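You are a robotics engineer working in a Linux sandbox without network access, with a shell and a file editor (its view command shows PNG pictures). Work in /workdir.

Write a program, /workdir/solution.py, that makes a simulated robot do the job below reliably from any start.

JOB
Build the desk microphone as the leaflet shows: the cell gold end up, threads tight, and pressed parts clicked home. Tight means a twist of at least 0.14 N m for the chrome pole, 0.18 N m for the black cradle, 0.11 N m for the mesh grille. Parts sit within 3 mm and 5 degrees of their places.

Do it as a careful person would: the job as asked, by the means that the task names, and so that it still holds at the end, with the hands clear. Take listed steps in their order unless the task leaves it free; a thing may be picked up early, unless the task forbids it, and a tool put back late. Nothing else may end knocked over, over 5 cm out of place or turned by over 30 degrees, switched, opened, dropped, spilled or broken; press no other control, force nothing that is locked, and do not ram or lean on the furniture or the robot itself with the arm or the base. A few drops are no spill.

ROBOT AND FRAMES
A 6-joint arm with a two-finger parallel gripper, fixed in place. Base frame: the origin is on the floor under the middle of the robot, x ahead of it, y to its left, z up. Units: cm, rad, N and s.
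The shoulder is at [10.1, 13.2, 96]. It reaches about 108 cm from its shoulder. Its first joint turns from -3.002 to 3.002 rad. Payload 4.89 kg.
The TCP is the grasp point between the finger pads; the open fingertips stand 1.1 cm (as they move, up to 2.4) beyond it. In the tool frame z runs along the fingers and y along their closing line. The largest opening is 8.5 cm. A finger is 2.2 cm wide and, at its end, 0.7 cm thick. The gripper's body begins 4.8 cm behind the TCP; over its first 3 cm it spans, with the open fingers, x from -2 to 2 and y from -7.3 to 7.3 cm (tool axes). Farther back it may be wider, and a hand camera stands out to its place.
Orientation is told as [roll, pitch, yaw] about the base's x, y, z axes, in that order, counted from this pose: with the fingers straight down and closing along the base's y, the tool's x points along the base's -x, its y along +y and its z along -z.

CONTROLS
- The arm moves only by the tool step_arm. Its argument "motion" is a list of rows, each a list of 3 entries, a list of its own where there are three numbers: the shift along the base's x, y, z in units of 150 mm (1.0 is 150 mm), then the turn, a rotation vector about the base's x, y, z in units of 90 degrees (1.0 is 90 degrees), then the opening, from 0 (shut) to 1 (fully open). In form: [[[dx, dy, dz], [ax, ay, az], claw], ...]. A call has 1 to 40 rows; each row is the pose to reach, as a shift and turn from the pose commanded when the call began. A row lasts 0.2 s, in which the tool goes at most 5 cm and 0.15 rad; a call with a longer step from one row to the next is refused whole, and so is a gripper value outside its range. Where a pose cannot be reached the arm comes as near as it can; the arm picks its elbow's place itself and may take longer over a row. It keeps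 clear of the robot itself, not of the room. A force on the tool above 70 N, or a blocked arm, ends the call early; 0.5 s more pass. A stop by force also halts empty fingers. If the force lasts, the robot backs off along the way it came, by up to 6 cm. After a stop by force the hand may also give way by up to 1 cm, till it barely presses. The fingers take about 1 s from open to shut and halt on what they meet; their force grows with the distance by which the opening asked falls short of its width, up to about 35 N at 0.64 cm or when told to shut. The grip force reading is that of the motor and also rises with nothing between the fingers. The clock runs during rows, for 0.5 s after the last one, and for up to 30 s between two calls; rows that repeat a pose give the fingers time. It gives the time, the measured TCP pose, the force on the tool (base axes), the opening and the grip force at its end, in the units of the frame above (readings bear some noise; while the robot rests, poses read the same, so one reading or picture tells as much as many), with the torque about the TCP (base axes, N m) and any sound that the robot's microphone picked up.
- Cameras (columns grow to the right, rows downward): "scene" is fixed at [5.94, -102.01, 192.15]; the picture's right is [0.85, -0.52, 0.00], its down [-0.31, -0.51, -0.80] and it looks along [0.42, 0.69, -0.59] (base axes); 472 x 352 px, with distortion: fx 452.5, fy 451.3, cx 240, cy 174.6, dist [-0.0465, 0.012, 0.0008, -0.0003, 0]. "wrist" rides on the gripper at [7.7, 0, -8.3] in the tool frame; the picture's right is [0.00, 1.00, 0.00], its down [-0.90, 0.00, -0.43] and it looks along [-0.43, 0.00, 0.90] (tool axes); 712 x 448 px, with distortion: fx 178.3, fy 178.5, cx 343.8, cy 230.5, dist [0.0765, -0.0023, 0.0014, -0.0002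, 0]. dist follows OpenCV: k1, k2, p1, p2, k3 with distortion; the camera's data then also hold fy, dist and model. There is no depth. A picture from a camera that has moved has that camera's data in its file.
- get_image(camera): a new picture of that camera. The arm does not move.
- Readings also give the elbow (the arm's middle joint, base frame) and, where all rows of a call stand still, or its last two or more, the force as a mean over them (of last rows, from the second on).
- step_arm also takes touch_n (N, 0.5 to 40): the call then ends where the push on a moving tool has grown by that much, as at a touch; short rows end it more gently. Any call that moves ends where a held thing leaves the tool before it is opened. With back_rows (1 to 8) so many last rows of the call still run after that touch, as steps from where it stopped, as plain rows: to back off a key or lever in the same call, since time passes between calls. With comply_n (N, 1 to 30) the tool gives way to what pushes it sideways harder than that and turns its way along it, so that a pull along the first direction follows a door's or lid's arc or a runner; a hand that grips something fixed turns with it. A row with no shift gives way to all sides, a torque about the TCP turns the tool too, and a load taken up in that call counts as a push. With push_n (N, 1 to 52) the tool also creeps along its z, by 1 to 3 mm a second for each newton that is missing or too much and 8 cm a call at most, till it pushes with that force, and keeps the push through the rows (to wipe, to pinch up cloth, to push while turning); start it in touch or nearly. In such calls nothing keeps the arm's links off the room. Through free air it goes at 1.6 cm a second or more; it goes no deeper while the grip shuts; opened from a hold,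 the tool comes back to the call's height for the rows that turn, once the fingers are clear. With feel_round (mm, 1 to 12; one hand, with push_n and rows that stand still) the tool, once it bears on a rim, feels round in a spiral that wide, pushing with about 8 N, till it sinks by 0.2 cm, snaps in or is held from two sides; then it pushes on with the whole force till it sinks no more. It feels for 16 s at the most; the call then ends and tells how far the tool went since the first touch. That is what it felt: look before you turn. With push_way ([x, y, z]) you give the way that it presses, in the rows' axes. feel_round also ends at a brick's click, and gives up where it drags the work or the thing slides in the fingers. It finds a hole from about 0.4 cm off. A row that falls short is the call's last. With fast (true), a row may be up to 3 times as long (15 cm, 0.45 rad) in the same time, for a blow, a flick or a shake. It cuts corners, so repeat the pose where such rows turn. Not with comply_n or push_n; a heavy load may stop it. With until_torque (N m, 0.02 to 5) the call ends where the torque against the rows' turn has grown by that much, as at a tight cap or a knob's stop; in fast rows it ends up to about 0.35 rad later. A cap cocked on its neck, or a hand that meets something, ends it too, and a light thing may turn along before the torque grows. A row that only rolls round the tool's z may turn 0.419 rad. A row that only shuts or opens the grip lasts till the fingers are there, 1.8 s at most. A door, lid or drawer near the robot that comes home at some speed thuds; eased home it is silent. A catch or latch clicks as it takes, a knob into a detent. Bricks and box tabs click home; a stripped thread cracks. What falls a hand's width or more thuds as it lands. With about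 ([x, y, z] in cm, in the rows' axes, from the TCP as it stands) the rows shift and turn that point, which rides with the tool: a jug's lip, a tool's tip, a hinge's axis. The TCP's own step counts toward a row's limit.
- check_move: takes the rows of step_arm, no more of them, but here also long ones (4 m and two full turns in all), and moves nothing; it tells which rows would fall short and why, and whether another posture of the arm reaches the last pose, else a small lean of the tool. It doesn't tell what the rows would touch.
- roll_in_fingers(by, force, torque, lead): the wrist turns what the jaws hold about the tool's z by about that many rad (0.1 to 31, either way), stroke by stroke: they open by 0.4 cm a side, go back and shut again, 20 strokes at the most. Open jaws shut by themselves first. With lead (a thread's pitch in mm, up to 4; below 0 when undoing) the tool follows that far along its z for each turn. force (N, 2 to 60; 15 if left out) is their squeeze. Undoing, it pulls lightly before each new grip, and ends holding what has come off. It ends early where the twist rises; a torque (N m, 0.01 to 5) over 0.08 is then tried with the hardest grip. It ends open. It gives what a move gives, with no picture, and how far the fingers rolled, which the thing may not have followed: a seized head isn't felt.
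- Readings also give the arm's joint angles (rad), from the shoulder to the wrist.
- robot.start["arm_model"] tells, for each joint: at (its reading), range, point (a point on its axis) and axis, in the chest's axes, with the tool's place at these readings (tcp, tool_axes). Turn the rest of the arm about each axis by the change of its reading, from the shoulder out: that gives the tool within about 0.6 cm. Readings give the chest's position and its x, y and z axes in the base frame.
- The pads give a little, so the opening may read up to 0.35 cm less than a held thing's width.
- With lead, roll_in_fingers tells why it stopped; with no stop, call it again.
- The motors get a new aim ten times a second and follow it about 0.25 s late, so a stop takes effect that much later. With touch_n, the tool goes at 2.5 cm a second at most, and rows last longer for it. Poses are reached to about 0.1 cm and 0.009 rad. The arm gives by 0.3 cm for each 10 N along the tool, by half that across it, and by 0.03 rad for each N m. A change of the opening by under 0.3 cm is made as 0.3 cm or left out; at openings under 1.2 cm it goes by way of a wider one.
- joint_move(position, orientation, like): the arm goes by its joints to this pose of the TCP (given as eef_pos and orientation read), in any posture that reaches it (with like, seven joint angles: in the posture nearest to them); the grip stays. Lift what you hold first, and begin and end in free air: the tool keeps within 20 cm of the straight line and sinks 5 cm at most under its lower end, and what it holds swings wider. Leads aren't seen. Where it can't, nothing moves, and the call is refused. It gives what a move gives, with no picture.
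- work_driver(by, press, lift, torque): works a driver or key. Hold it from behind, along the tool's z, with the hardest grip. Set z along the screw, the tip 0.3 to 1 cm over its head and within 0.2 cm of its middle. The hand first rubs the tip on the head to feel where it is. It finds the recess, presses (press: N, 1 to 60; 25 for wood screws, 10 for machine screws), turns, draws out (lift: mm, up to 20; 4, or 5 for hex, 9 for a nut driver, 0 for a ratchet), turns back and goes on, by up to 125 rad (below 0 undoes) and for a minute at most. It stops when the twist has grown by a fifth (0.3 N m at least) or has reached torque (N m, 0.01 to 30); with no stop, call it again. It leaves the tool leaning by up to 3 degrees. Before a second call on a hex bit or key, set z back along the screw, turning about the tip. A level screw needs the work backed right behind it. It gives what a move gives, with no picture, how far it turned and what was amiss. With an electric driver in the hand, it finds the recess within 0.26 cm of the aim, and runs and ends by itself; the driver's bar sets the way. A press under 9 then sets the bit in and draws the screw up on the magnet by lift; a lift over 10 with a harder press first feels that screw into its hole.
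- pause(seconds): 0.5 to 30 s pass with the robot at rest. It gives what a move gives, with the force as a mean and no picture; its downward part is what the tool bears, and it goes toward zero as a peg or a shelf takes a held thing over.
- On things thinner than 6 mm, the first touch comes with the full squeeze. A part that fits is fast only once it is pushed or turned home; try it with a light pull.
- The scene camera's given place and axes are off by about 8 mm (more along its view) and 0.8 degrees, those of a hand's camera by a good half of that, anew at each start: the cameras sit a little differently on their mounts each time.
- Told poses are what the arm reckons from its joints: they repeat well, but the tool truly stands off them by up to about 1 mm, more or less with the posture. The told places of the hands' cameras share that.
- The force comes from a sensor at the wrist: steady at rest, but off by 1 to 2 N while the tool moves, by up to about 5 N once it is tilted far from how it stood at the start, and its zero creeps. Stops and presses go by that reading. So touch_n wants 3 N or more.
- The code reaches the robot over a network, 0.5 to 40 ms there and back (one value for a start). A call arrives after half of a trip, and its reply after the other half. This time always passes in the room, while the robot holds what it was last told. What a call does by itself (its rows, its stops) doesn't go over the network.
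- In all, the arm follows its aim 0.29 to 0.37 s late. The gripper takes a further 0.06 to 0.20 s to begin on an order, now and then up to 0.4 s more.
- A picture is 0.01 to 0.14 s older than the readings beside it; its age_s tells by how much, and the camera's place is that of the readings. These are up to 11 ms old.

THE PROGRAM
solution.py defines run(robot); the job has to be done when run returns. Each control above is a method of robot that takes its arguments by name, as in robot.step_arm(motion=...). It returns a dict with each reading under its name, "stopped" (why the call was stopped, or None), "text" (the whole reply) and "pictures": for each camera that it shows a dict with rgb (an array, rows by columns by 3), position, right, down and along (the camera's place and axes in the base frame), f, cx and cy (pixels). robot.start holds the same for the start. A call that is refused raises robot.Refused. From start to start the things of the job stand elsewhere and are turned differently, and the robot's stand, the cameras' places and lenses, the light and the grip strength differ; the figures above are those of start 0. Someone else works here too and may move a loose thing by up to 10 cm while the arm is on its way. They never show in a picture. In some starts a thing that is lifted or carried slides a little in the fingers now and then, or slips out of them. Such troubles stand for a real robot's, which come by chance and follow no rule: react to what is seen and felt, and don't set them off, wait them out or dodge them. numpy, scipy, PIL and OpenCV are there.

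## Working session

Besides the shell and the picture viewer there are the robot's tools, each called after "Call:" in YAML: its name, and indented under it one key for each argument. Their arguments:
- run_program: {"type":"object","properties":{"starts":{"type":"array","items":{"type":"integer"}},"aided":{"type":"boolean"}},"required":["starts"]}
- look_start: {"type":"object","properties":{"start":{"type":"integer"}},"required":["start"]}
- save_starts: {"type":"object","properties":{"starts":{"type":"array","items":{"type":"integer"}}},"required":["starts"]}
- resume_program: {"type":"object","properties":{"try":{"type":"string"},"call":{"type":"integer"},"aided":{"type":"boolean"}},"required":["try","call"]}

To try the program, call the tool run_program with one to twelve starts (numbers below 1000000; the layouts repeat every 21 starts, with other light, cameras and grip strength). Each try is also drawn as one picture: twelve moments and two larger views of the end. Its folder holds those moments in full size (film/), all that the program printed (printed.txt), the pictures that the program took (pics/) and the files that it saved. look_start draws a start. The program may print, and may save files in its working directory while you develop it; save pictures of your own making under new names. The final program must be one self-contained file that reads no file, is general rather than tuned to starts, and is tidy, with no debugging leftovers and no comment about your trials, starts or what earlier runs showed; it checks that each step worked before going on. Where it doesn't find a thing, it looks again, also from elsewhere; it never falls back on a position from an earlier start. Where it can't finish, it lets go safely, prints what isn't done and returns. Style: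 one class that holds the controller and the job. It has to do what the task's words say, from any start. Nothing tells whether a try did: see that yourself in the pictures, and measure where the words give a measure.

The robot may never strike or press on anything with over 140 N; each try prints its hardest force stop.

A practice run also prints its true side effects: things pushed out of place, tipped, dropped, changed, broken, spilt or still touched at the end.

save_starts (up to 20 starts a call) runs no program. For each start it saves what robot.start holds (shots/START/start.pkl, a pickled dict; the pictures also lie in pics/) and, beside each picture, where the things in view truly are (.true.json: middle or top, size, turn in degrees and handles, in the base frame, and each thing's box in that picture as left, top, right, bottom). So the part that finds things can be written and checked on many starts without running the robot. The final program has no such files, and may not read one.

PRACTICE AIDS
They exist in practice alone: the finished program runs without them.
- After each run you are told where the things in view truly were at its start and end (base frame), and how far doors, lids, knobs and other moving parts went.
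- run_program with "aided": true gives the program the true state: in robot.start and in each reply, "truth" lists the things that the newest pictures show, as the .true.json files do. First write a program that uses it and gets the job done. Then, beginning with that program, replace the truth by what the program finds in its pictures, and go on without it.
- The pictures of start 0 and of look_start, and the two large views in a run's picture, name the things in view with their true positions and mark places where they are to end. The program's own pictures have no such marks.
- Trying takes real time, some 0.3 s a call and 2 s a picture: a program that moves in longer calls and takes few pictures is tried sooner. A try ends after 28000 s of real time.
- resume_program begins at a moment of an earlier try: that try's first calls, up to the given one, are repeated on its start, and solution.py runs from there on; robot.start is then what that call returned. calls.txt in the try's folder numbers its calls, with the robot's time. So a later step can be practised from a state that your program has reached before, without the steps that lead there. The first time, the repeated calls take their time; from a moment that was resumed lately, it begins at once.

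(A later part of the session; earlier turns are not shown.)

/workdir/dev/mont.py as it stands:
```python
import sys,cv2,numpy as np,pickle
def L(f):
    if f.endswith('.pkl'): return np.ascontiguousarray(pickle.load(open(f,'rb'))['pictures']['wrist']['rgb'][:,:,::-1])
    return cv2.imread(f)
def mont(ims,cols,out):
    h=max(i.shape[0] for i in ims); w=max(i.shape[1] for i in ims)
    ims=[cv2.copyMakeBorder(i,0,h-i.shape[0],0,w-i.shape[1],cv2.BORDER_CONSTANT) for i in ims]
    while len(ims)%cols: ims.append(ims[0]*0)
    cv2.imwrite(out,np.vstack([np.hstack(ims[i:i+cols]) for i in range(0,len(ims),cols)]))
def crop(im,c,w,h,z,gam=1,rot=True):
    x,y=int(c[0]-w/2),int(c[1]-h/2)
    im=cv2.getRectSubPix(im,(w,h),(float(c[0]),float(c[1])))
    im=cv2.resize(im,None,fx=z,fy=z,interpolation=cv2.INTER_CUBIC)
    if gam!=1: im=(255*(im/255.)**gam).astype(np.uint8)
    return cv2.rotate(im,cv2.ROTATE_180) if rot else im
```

View /workdir/pics/a.png

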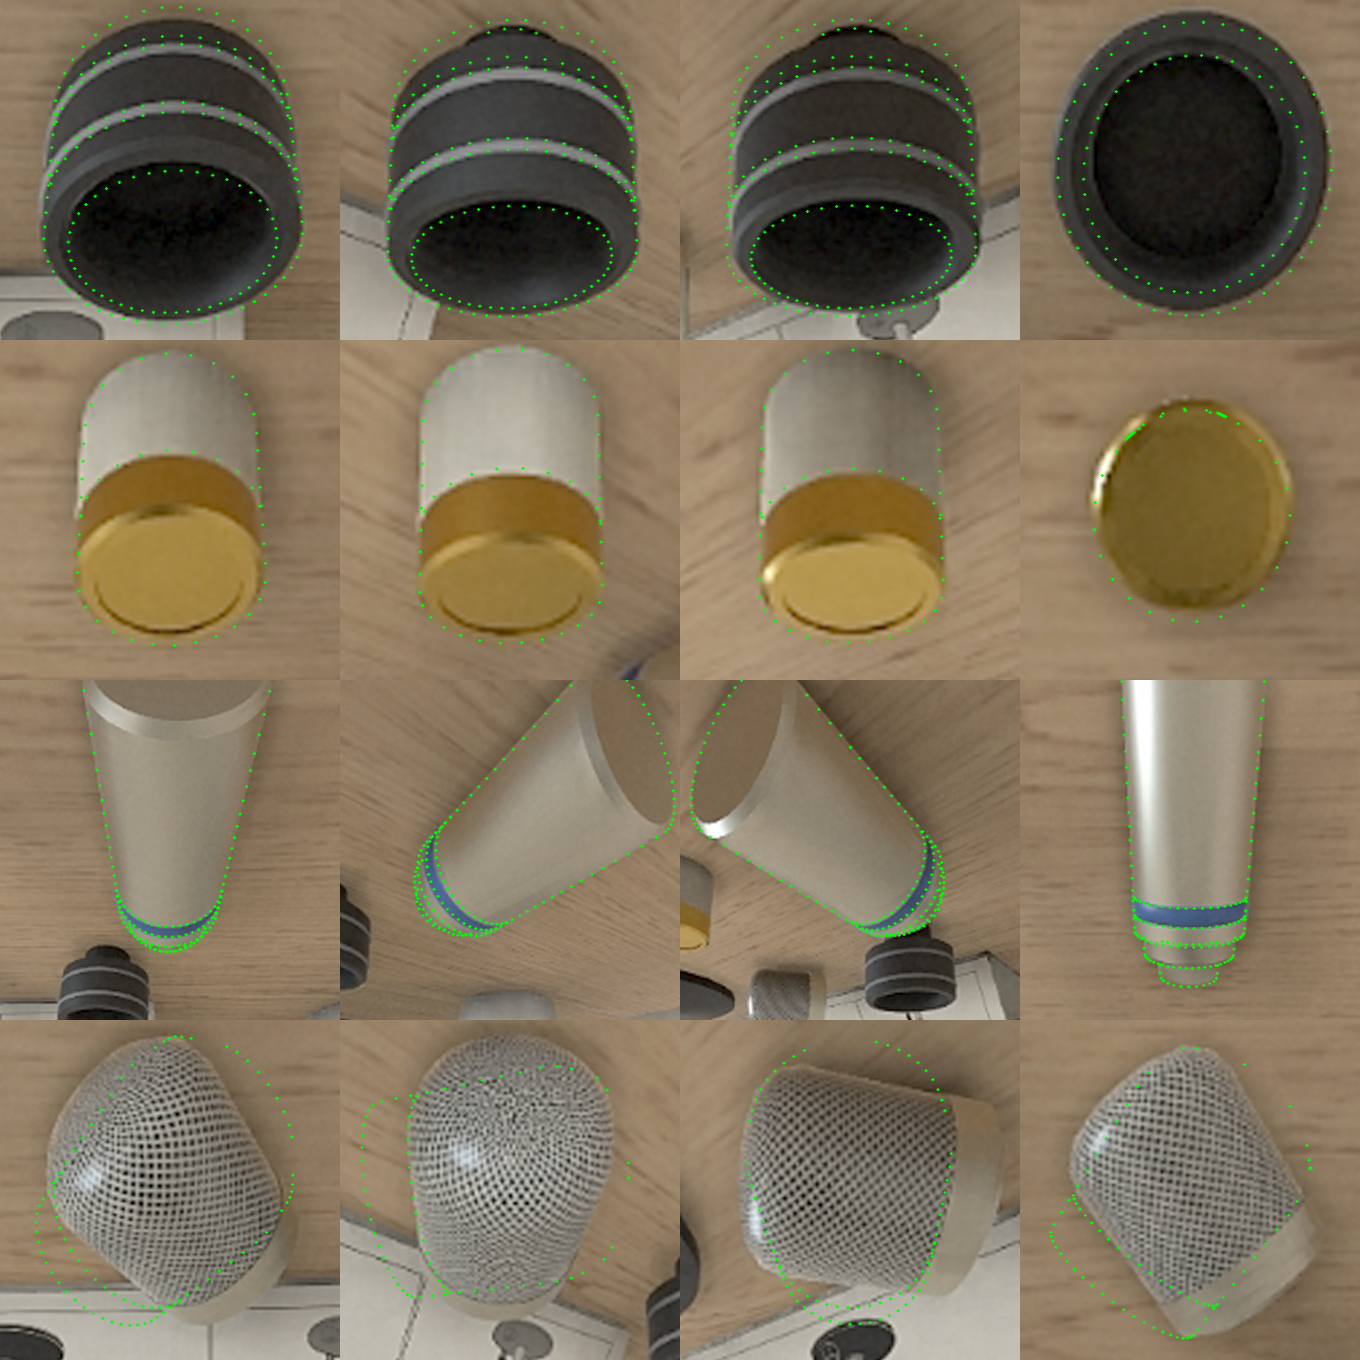

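```bash
cd /workdir; ls; ls src dev data; wc -l src/*.py dev/*.py; cat src/a_geom.py src/b_arm.py
```

```text
data
dev
pics
runs
shots
solution.py
src
start0
tab.py
data:
fix.pkl
survey0.pkl
survey1.pkl
survey10.pkl
survey11.pkl
survey12.pkl
survey13.pkl
survey14.pkl
survey15.pkl
survey16.pkl
survey17.pkl
survey18.pkl
survey19.pkl
survey2.pkl
survey20.pkl
survey3.pkl
survey4.pkl
survey5.pkl
survey6.pkl
survey7.pkl
survey8.pkl
survey9.pkl

dev:
calib.py
calib2.py
cam.py
chk_fing.py
dv.py
ex1.py
ex2.py
ex3.py
exlib.py
kin.py
lay.py
mont.py
p1.py
p2.py
rec.py
side.py
t1.py
t2.py
top.py
vis.py

src:
a_geom.py
b_arm.py
b_shapes.py
c_cam.py
d_fit.py
  135 src/a_geom.py
   71 src/b_arm.py
   41 src/b_shapes.py
   50 src/c_cam.py
   79 src/d_fit.py
   69 dev/calib.py
   42 dev/calib2.py
   13 dev/cam.py
   23 dev/chk_fing.py
   51 dev/dv.py
   17 dev/ex1.py
   42 dev/ex2.py
   24 dev/ex3.py
   62 dev/exlib.py
   30 dev/kin.py
   12 dev/lay.py
   15 dev/mont.py
   25 dev/p1.py
   12 dev/p2.py
   11 dev/rec.py
   18 dev/side.py
    9 dev/t1.py
   16 dev/t2.py
   12 dev/top.py
   38 dev/vis.py
  917 total
"""Builds the desk microphone. Lengths are in cm, angles in rad, forces in N, twists in N m.

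A pose is a 4 x 4 matrix in the base frame. A part's own frame has its origin in the middle of the
part's foot and z along its axis, pointing up in the finished microphone.
"""
from itertools import product
from types import SimpleNamespace

import cv2
import numpy as np
from scipy.optimize import least_squares
from scipy.spatial.transform import Rotation

X, Y, Z = np.eye(3)
TABLE = 80.0
DEGREE = np.pi / 180


# ---------------------------------------------------------------- poses

def turn(vector):
    """Rotation matrices of rotation vectors."""
    vector = np.asarray(vector, float)
    return Rotation.from_rotvec(vector.reshape(-1, 3)).as_matrix().reshape(vector.shape + (3,))


def about(axis, angle):
    return turn(np.multiply.outer(angle, axis))


def pose(place=(0, 0, 0), axes=np.eye(3)):
    place, axes = np.asarray(place, float), np.asarray(axes, float)
    out = np.zeros(np.broadcast_shapes(place.shape[:-1], axes.shape[:-2]) + (4, 4))
    out[..., :3, :3], out[..., :3, 3], out[..., 3, 3] = axes, place, 1
    return out


def shifted(poses, by):
    return pose(poses[..., :3, 3] + by, poses[..., :3, :3])


def carry(poses, points):
    """Points of a body's frame, for each of its poses."""
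    return points @ np.swapaxes(poses[..., :3, :3], -1, -2) + poses[..., None, :3, 3]


def length(vectors):
    return np.sqrt(np.einsum('...i,...i->...', vectors, vectors))


def unit(vectors):
    return vectors / np.maximum(length(vectors), 1e-9)[..., None]


def heading(vector):
    return np.arctan2(vector[..., 1], vector[..., 0])


def wrapped(angle, period=2 * np.pi):
    return (angle + period / 2) % period - period / 2


def hand_axes(yaw, pitch=0.0):
    """Tool axes with the fingers down, pitched away from the camera's side and then yawed."""
    return about(Z, yaw) @ about(Y, -np.asarray(pitch)) @ np.diag([-1.0, 1.0, -1.0])


# ---------------------------------------------------------------- shapes

def lathe(profile, sides=24, stretch=(1, 1), at=np.eye(4), step=0.4):
    """Samples of the faces and creases of a turned shape, or with four sides of a box.

    The profile lists (radius, height, finish of the band up to the next entry) from the middle of
    the foot round to the middle of the top.
    """
    angle = (np.arange(sides + 1) + 0.5) * 2 * np.pi / sides
    rim = np.stack([np.cos(angle) * stretch[0], np.sin(angle) * stretch[1], 0 * angle], 1)
    rim *= np.sqrt(2) if sides == 4 else 1
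    rings = carry(at, np.array([rim * max(r, 1e-3) + Z * z for r, z, _ in profile]))
    normals = unit(np.cross(rings[1:, 1:] - rings[:-1, :-1], rings[1:, :-1] - rings[:-1, 1:]))
    faces, creases = [], []

    def spread(size):
        count = int(np.ceil(size / step))
        return (np.arange(count)[:, None] + 0.5) / count

    def crease(a, b, normal, other, sharp):
        along = spread(length(b - a))
        creases.extend([*point, *unit(b - a), *normal, *other, length(b - a) / len(along), sharp]
                       for point in a + along * (b - a))

    for i, j in product(range(len(profile) - 1), range(sides)):
        a, b, c, d = rings[i, j], rings[i, j + 1], rings[i + 1, j], rings[i + 1, j + 1]
        normal, finish = normals[i, j], profile[i][2]
        rows = spread(length(c + d - a - b) / 2)
        for left, right in zip(a + rows * (c - a), b + rows * (d - b)):
            along = spread(length(right - left))
            area = length(np.cross(right - left, c - a)) / len(rows) / len(along)
            faces.extend([*point, *normal, area, FINISHES.index(finish)] for point in left + along * (right - left))
        crease(a, c, normal, normals[i, j - 1], sides == 4)
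        if i:
            crease(a, b, normal, normals[i - 1, j], finish != profile[i - 1][2])
    return np.array(faces), np.array(creases)


def solid(middle, radius, half_height, half_width=None):
    """A cylinder along z, or with a half width a box, as a coarse stand-in for clearances."""
    return (middle if np.ndim(middle) == 2 else pose(middle)), radius, half_width, half_height


def distance(solids, points):
    """Signed distance of points from the nearest of the solids."""
    nearest = np.full(points.shape[:-1], 99.0)
    for at, radius, half_width, half_height in solids:
        local = np.abs((points - at[:3, 3]) @ at[:3, :3])
        if half_width is None:
            gaps = np.hypot(local[..., 0], local[..., 1]) - radius, local[..., 2] - half_height
        else:
            gaps = local[..., 0] - radius, local[..., 1] - half_width, local[..., 2] - half_height
        outside = np.sqrt(sum(np.maximum(gap, 0) ** 2 for gap in gaps))
        nearest = np.minimum(nearest, outside + np.minimum(np.maximum.reduce(gaps), 0))
    return nearest


def placed(solids, at):
    return [(at @ own, *sizes) for own, *sizes in solids]


def column(radius, low, high, x=0.0):
    return solid((x, 0, (low + high) / 2), radius, (high - low) / 2)


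def shape(pieces, solids, **facts):
    faces, creases = (np.concatenate(part) for part in zip(*pieces))
    return SimpleNamespace(faces=faces, creases=creases, solids=solids, **facts)


# ---------------------------------------------------------------- the arm

SHOULDER = np.array([6.0, 0.0, 96.0])
UPPER_ARM, FOREARM, OFFSET, WRIST, HAND = 42.5, 39.2, 13.4, 10.0, 24.2
JOINTS_LOW = np.array([-2.9, -1.55, 0.2, -1.05, 0.25, -2.9])
JOINTS_HIGH = np.array([2.9, 1.85, 2.75, 4.65, 2.89, 2.9])
PAD_HALF_WIDTH, PAD_LENGTH = 1.1, 3.75


def arm_plane(first_joint):
    out = np.stack([np.cos(first_joint), np.sin(first_joint), 0 * first_joint], -1)
    return out, np.cross(Z, out)


def joints_for(tools):
    """The six joint angles that give tool poses, in the arm's usual posture."""
    fingers = tools[..., :3, 2]
    wrist = tools[..., :3, 3] - HAND * fingers - SHOULDER
    first = heading(wrist) - np.arcsin(np.minimum(OFFSET / np.maximum(length(wrist[..., :2]), 1e-6), 1))
    out, left = arm_plane(first)
    link = unit(np.cross(fingers, left))
    end = wrist - WRIST * link
    ahead, above = np.sum(end * out, -1), end[..., 2]
    elbow = np.arccos(np.clip((ahead ** 2 + above ** 2 - UPPER_ARM ** 2 - FOREARM ** 2) / (2 * UPPER_ARM * FOREARM), -1, 1))
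    lift = np.arctan2(ahead, above) - np.arctan2(FOREARM * np.sin(elbow), UPPER_ARM + FOREARM * np.cos(elbow))
    bend = lift + elbow - np.arctan2(np.sum(link * out, -1), link[..., 2]) + np.pi / 2
    swing = np.arccos(np.clip(np.sum(fingers * left, -1), -1, 1))
    roll = np.arctan2(np.sum(tools[..., :3, 1] * link, -1), -np.sum(tools[..., :3, 0] * link, -1))
    return np.stack([first, lift, elbow, bend, swing, roll], -1)


def within_range(joints):
    return np.all((joints > JOINTS_LOW) & (joints < JOINTS_HIGH), -1)


def arm_at(joints):
    """The tool poses at joint angles, and the middles of balls that cover the forearm and wrist."""
    out, left = arm_plane(joints[..., 0])
    lift, elbow, bend, swing, roll = (joints[..., k, None] for k in range(1, 6))
    upper, fore, link = (np.sin(a) * out + np.cos(a) * Z for a in (lift, lift + elbow, lift + elbow - bend + np.pi / 2))
    fingers = np.cos(swing) * left + np.sin(swing) * np.cross(left, link)
    across = np.cross(fingers, link)
    end = SHOULDER + UPPER_ARM * upper + FOREARM * fore
    wrist = end + OFFSET * left + WRIST * link
    axes = np.stack([-np.sin(roll) * across - np.cos(roll) * link, np.sin(roll) * link - np.cos(roll) * across, fingers], -1)
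    balls = ([end + .7 * left - k * fore for k in (3, 6, 9, 12, 16, 20, 24)] + [end + k * left for k in (-1.8, 1, 4, 7, 10)]
             + [wrist - k * link for k in (12, 9, 6, 3)] + [wrist + k * fingers for k in (-2, 1, 4, 7, 10)])
    return pose(wrist + HAND * fingers, axes), np.stack(balls, -2)


ARM_RADIUS = 4.3


def fingertip(opening):
    """How far the fingertips stand beyond the TCP."""
    return np.sqrt(5.75 ** 2 - (opening / 2 - .55) ** 2) - 3.3


def hand_balls(opening):
    """Balls (x, y, z, radius) in the tool frame that cover the gripper and what is mounted on it."""
    tip, pad = fingertip(opening), opening / 2
    finger = [(x, pad + .35, tip - z, .38) for x in (-.75, 0, .75) for z in (.35, 1.1, 1.9, 2.7, 3.4)]
    knuckle, crank = np.array([0, pad + 2.57, tip - 5.1]), np.array([0, 5.7 + opening / 14, -6.35 - .28 * opening])
    finger += [(x, pad + y, tip - z, r) for x in (-.55, .55) for y, z, r in ((.8, 3.4, .75), (1.6, 4.3, .9))]
    finger += [(*(knuckle + k * (crank - knuckle) + x * X), .85) for k in (0, .33, .66, 1) for x in (-.45, .45)]
    finger += [(x, 1.32 + k * (pad - .55), -7.75 + k * (tip + 3.3), .8) for k in (.25, .5, .75, 1) for x in (-1.25, 1.25)]
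    finger += [(0, 4.3, -9, 1.6), (0, 1.6, -8, 2.3), (-4.2, 1.5, -10.3, 2.4)]
    return np.array(finger + [(x, -y, z, r) for x, y, z, r in finger]
                    + [(0, 0, -10, 3.9), (0, 0, -12, 3.9), (5.5, 0, -10.7, 1.4), (8.4, 0, -9.5, 3.0)])
```

```bash
cd /workdir; cat src/b_shapes.py src/c_cam.py src/d_fit.py dev/dv.py
```

```text
FINISHES = ['wood', 'black', 'chrome', 'mesh', 'satin', 'white', 'red', 'green', 'gold', 'blue', 'hole', 'stripe',
            'oak', 'paper', 'leaf', 'pot']


def turned(profile, solids, **facts):
    return shape([lathe(profile)], solids, radius=max(p[0] for p in profile), height=max(p[1] for p in profile),
                 **facts)


SOCKET = np.array([5.45, 0.0, 0.0])
DISC = pose((0, 0, 18.7), about(Y, np.pi / 2))
SHAPES = {
    'base': shape([lathe([(0, 0, 'black'), (7, 0, 'black'), (7, .6, 'black'), (2.2, 1.5, 'black'), (1.4, 2.2, 'black'),
                          (.5, 2.2, 'chrome'), (.5, 3.4, 'chrome'), (0, 3.4, 'chrome')], 48),
                   lathe([(.9, .9, 'black'), (.9, 3, 'black'), (.4, 3, 'hole'), (0, 3, 'hole')], 4, at=pose(SOCKET), step=.2)],
                  [column(7, 0, .9), column(2.2, 0, 2.2), column(.5, 0, 3.4), solid(SOCKET + 1.5 * Z, .9, 1.5, .9)],
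                  radius=7, height=3.4),
    'pole': turned([(0, 0, 'hole'), (.55, 0, 'chrome'), (1.1, 0, 'chrome'), (1.1, 6, 'chrome'), (.5, 6, 'chrome'),
                    (.5, 7.9, 'chrome'), (0, 7.9, 'chrome')], [column(1.1, 0, 6), column(.5, 6, 7.9)]),
    'ring': turned([(0, 0, 'hole'), (.55, 0, 'red'), (1.6, 0, 'red'), (1.6, .9, 'red'), (.55, .9, 'hole'), (0, .9, 'hole')],
                   [column(1.6, 0, .9)]),
    'cradle': turned([(0, 0, 'black'), (1.2, 0, 'black'), (1.2, 1.1, 'black'), (2.4, 1.1, 'black'), (2.4, 1.8, 'stripe'),
                      (2.4, 2.0, 'black'), (2.4, 3.3, 'stripe'), (2.4, 3.5, 'black'), (2.4, 4.2, 'black'),
                      (1.95, 4.2, 'hole'), (0, 4.2, 'hole')], [column(1.2, 0, 1.1), column(2.4, 1.1, 4.2)]),
    'barrel': turned([(0, 0, 'satin'), (1.9, 0, 'satin'), (1.9, 5.7, 'blue'), (1.9, 6.3, 'satin'), (1.9, 6.9, 'satin'),
                      (1.6, 6.9, 'satin'), (1.6, 7.7, 'satin'), (1.05, 7.7, 'satin'), (1.05, 8.6, 'satin'),
                      (.75, 8.6, 'hole'), (0, 8.6, 'hole')], [column(1.9, 0, 6.9), column(1.6, 6.9, 7.7), column(1.05, 7.7, 8.6)]),
    'cell': turned([(0, 0, 'green'), (.7, 0, 'green'), (.7, 3.4, 'gold'), (.7, 5, 'gold'), (0, 5, 'gold')],
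                   [column(.7, 0, 5)]),
    'capsule': turned([(0, 0, 'hole'), (1.1, 0, 'white'), (1.4, 0, 'white'), (1.4, 1.9, 'gold'), (1.4, 3, 'gold'),
                       (0, 3, 'gold')], [column(1.4, 0, 3)]),
    'grille': turned([(0, 0, 'hole'), (1.65, 0, 'satin'), (2.15, 0, 'satin'), (2.15, 1, 'mesh'), (2.15, 3.8, 'mesh'),
                      (1.9, 4.6, 'mesh'), (1.2, 5.15, 'mesh'), (0, 5.3, 'mesh')], [column(2.15, 0, 4.6), column(1.5, 4.6, 5.3)]),
    'shield': shape([lathe([(0, 0, 'chrome'), (.35, 0, 'chrome'), (.35, 1.4, 'chrome')], 4, step=.2),
                     lathe([(.35, 1.4, 'black'), (.8, 1.4, 'black'), (.8, 4.9, 'black'), (.3, 4.9, 'black'), (.3, 14.7, 'black')]),
                     lathe([(0, -.38, 'black'), (4, -.38, 'black'), (4, .38, 'black'), (0, .38, 'black')], 48, at=DISC)],
                    [column(.5, 0, 1.4), column(.8, 1.4, 4.9), column(.3, 4.9, 14.7), solid(DISC, 4, .4)],
                    radius=.8, height=22.7),
}


# ---------------------------------------------------------------- pictures

def project(view, points):
    """Pixels of points in the base frame."""
    local = ((points - view.at[:3, 3]) @ view.at[:3, :3]).astype(np.float32)
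    depth = np.maximum(local[..., 2], 1e-3)
    x, y = np.clip(local[..., 0] / depth, -3, 3), np.clip(local[..., 1] / depth, -3, 3)
    k1, k2, p1, p2, k3 = view.dist
    r2 = x * x + y * y
    gain = 1 + r2 * (k1 + r2 * (k2 + r2 * k3)) + 2 * (p1 * y + p2 * x)
    fx, fy, cx, cy = view.lens
    return np.stack([fx * (x * gain + p2 * r2) + cx, fy * (y * gain + p1 * r2) + cy], -1)


def sight_lines(view, pixels):
    """Directions of pixels in the camera's frame."""
    fx, fy, cx, cy = view.lens
    flat = cv2.undistortPointsIter(np.reshape(pixels, (-1, 1, 2)).astype(float), np.array([[fx, 0, cx], [0, fy, cy], [0, 0, 1]]),
                                   np.array(view.dist), None, None, (3, 40, 1e-8))[:, 0]
    return np.c_[flat, np.ones(len(flat))]


def sample(image, pixels):
    """Bilinear values of an image, zero outside it."""
    flat = pixels.reshape(-1, 2).astype(np.float32)
    rows = np.r_[flat, np.zeros((1024 - len(flat) % 1024, 2), np.float32)].reshape(-1, 1024, 2)
    values = cv2.remap(image, rows, None, cv2.INTER_LINEAR).reshape((-1,) + image.shape[2:])
    return values[:len(flat)].reshape(pixels.shape[:-1] + image.shape[2:])


def hidden(view, points, solids):
    """Which points lie behind one of the solids."""
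    way = view.at[:3, 3] - points
    reach, way = length(way), unit(way)
    gone, behind = np.full(len(points), 0.3), np.zeros(len(points), bool)
    for _ in range(16):
        gap = distance(solids, points + way * np.minimum(gone, reach)[:, None])
        behind |= gap < -0.08
        gone += np.maximum(gap, 0.35)
    return behind


def outline(view, body, at):
    """Which crease samples of a body show as lines in the picture."""
    eye = (view.at[:3, 3] - at[:3, 3]) @ at[:3, :3]
    way = eye - body.creases[:, :3]
    one, other = (np.einsum('ij,ij->i', way, body.creases[:, k:k + 3]) > 0 for k in (6, 9))
    return (one != other) | (one & other & (body.creases[:, 13] > 0))


def uncovered(view, pixels):
    return sample(view.open, pixels) > 0.99


def marks(view, body, at, solids, count, rng):
    """Samples of the faces and lines of a body that a picture should show, with their weights."""
    eye, solids = view.at[:3, 3], solids + placed(body.solids, at)

    def choose(rows, shown):
        shown = np.flatnonzero(shown)
        rows = rows[rng.permutation(shown)[:count]]
        points = carry(at, rows[:, :3])
        keep = uncovered(view, project(view, points)) & ~hidden(view, points, solids)
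        return rows[keep], points[keep], len(shown) / max(len(rows), 1)

    faces, points, share = choose(body.faces, np.sum((eye - carry(at, body.faces[:, :3])) * (body.faces[:, 3:6] @ at[:3, :3].T), 1) > 0)
    way = eye - points
    area = share * faces[:, 6] * np.sum(way * (faces[:, 3:6] @ at[:3, :3].T), 1) / length(way) ** 3 * view.lens[0] ** 2
    lines, points, share = choose(body.creases, outline(view, body, at))
    along = (project(view, points + .05 * lines[:, 3:6] @ at[:3, :3].T) - project(view, points)) / .05
    return SimpleNamespace(view=view, faces=faces[:, :3], finish=faces[:, 7], area=area, lines=lines[:, :3],
                           across=unit(along)[:, ::-1] * [1, -1], span=share * lines[:, 12] * length(along))


def likeness(view, pixels, finish):
    """Log odds that pixels show the given finishes."""
    height = view.rgb.shape[0]
    rows = np.clip(pixels[..., 1], 0, height - 1) + finish * height
    return sample(view.odds, np.stack([pixels[..., 0], rows], -1))


def agreement(seen, poses, reach=1.0):
    """How well the colours and the lines of a picture agree with a body at each of the poses."""
    view = seen.view
    colours = likeness(view, project(view, carry(poses, seen.faces)), seen.finish) @ seen.area
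    pixels = project(view, carry(poses, seen.lines))
    step = length(sample(view.tones, pixels + reach * seen.across) - sample(view.tones, pixels - reach * seen.across))
    return colours, (step / (step + EDGE_STEP)) @ seen.span


EDGE_STEP, EDGE_WORTH = 0.3, 12.0


def fit(views, body, at, freedom, solids=(), count=160, rounds=10):
    """The pose near a guess that agrees best with the pictures.

    Each row of freedom is a likely error of the guess: a shift and a turn about the body's middle.
    """
    rng = np.random.default_rng(0)
    pivot = carry(at, body.height / 2 * Z[None])[0]
    best, spread = np.zeros(len(freedom)), np.eye(len(freedom))

    def moved(amounts):
        change = amounts @ freedom
        axes = turn(change[..., 3:])
        return pose(pivot + change[..., :3] - axes @ pivot, axes) @ at

    for stage in range(rounds):
        if stage in (0, rounds // 2):
            seen = [marks(view, body, moved(best), list(solids), count, rng) for view in views]
        tries = rng.multivariate_normal(np.zeros(len(best)), spread, 10 * len(best) + 10)
        tries = best + np.r_[tries, -tries]
        poses = moved(tries)
        coarse = stage < rounds // 3
        score = sum(colours + EDGE_WORTH * (.5 if coarse else 1) * lines
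                    for colours, lines in (agreement(one, poses, 2.0 if coarse else 1.0) for one in seen))
        elite = tries[np.argsort(-score)[:len(tries) // 7]]
        spread = .25 * spread + .75 * (elite - best).T @ (elite - best) / len(elite)
        best = elite.mean(0)
    at = moved(best)
    colours, lines = np.sum([agreement(one, at) for one in seen], 0)
    area, span = sum(one.area.sum() for one in seen), sum(one.span.sum() for one in seen)
    return SimpleNamespace(at=at, score=colours + EDGE_WORTH * lines, area=area, colour=colours / max(area, 1), lines=lines / max(span, 1))


def freedoms(shifts=(), turns=()):
    return np.array([np.r_[shift, 0, 0, 0] for shift in shifts] + [np.r_[0, 0, 0, vector] for vector in turns])
"""dev helpers on top of the program's modules"""
import sys,pickle,glob,time
sys.path.insert(0,'/workdir/dev')
from mont import mont,crop
for _f in sorted(glob.glob('/workdir/src/[a-z]_*.py')): exec(compile(open(_f).read(),_f,'exec'))
np.set_printoptions(precision=2,suppress=True,linewidth=190)
FIX=pickle.load(open('/workdir/data/fix.pkl','rb'))
NAMES={'round stand base':'base','chrome pole':'pole','red damping ring':'ring','black cradle':'cradle','green cell':'cell','gold topped capsule':'capsule','mesh grille':'grille','pop shield':'shield','oak parts block':'block','microphone barrel':'barrel','leaflet':'leaflet','fern':'fern','pen pot':'pens'}
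def rawview(pic,fix):
    told=pose(pic['position'],np.stack([pic['right'],pic['down'],pic['along']],1))
    return SimpleNamespace(rgb=pic['rgb'],told=told,at=told@pose(fix[:3],turn(fix[3:6])),dist=[float(x) for x in pic['dist']],lens=[float(pic[k]) for k in('f','fy','cx','cy')])
def overlay(v,items,centre=None,half=6,size=340,gam=0.65):
    """items: (body,pose)"""
    b,at=items[0]; c=carry(at,np.array([[0,0,b.height/2]]))[0] if centre is None else np.array(centre,float)
    q=project(v,c); w=half*v.lens[0]/((c-v.at[:3,3])@v.at[:3,2]); z=size/(2*w)
    M=np.array([[z,0,size/2-z*q[0]],[0,z,size/2-z*q[1]]],float)
    im=cv2.warpAffine(np.ascontiguousarray(v.rgb[:,:,::-1]),M,(size,size),flags=cv2.INTER_CUBIC); im=(255*(im/255.)**gam).astype(np.uint8)
    for b,at in items:
        P=carry(at,b.creases[outline(v,b,at),:3]); P=P[~hidden(v,P,placed(b.solids,at))]
        for a in project(v,P)*z+M[:,2]:
            if np.abs(a).max()<5000: cv2.circle(im,(int(a[0]*8),int(a[1]*8)),7,(0,255,0),-1,cv2.LINE_AA,3)
    return im
def survey(s):
    log=pickle.load(open(f'/workdir/data/survey{s}.pkl','rb')); P=[]; T={}
    for n,kw,o in log:
        for t in o.get('truth',[]):
            if t['name'] in NAMES: T[NAMES[t['name']]]=t
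        if 'eef_pos' in o: last=o
        if n=='get_image': P.append((o['pictures']['wrist'],last))
    return P,T
def lying(c,yaw,b): 
    R=about(Z,yaw)@about(Y,np.pi/2); return pose(np.array([c[0],c[1],TABLE+b.radius])-R[:,2]*b.height/2,R)
def tool_of(r): return pose(r['eef_pos'],Rotation.from_euler('xyz',r['orientation']).as_matrix()@hand_axes(0))
def table_frame(T):
    f=T['fern']; R=about(Z,(f['yaw']+90)*DEGREE); o=np.array(f['centre'])+R@[6.2,-40,0]; o[2]=TABLE
    return pose(o,R)
def devview(pic,r,fix,desk):
    v=rawview(pic,fix); tool=tool_of(r); H,W=v.rgb.shape[:2]
    v.open=np.ones((H,W),np.float32); B=hand_balls(r['opening'])[:-2]; P=carry(tool,B[:,:3])
    for p,rad in zip(P,B[:,3]):
        loc=(p-v.at[:3,3])@v.at[:3,:3]
        if loc[2]<1: continue
        q=project(v,p+rad*1.0*unit(np.random.default_rng(0).normal(size=(40,3))))
        cv2.fillConvexPoly(v.open,cv2.convexHull(np.round(q).astype(np.int32)),0)
    v.open=cv2.erode(v.open,np.ones((5,5),np.uint8))
    G=carry(desk,np.array([(x,y,0) for x in np.arange(-28,-11,.7) for y in np.arange(-40,40,.7)])); q=project(v,G); q=q[uncovered(v,q)]
    rgb=cv2.GaussianBlur(v.rgb.astype(np.float32),(0,0),.7); wood=np.median(sample(rgb,q),0)
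    rel=rgb/wood; lum=rel.mean(2,keepdims=True); v.tones=(lum/np.sqrt(3)+2*(rel-lum)).astype(np.float32)
    lg=np.log(rel+.08); v.feat=np.stack([lg.mean(2),lg[...,0]-lg[...,1],lg[...,1]-lg[...,2]],-1).astype(np.float32)
    v.odds=np.zeros((H*len(FINISHES),W),np.float32)
    return v
```

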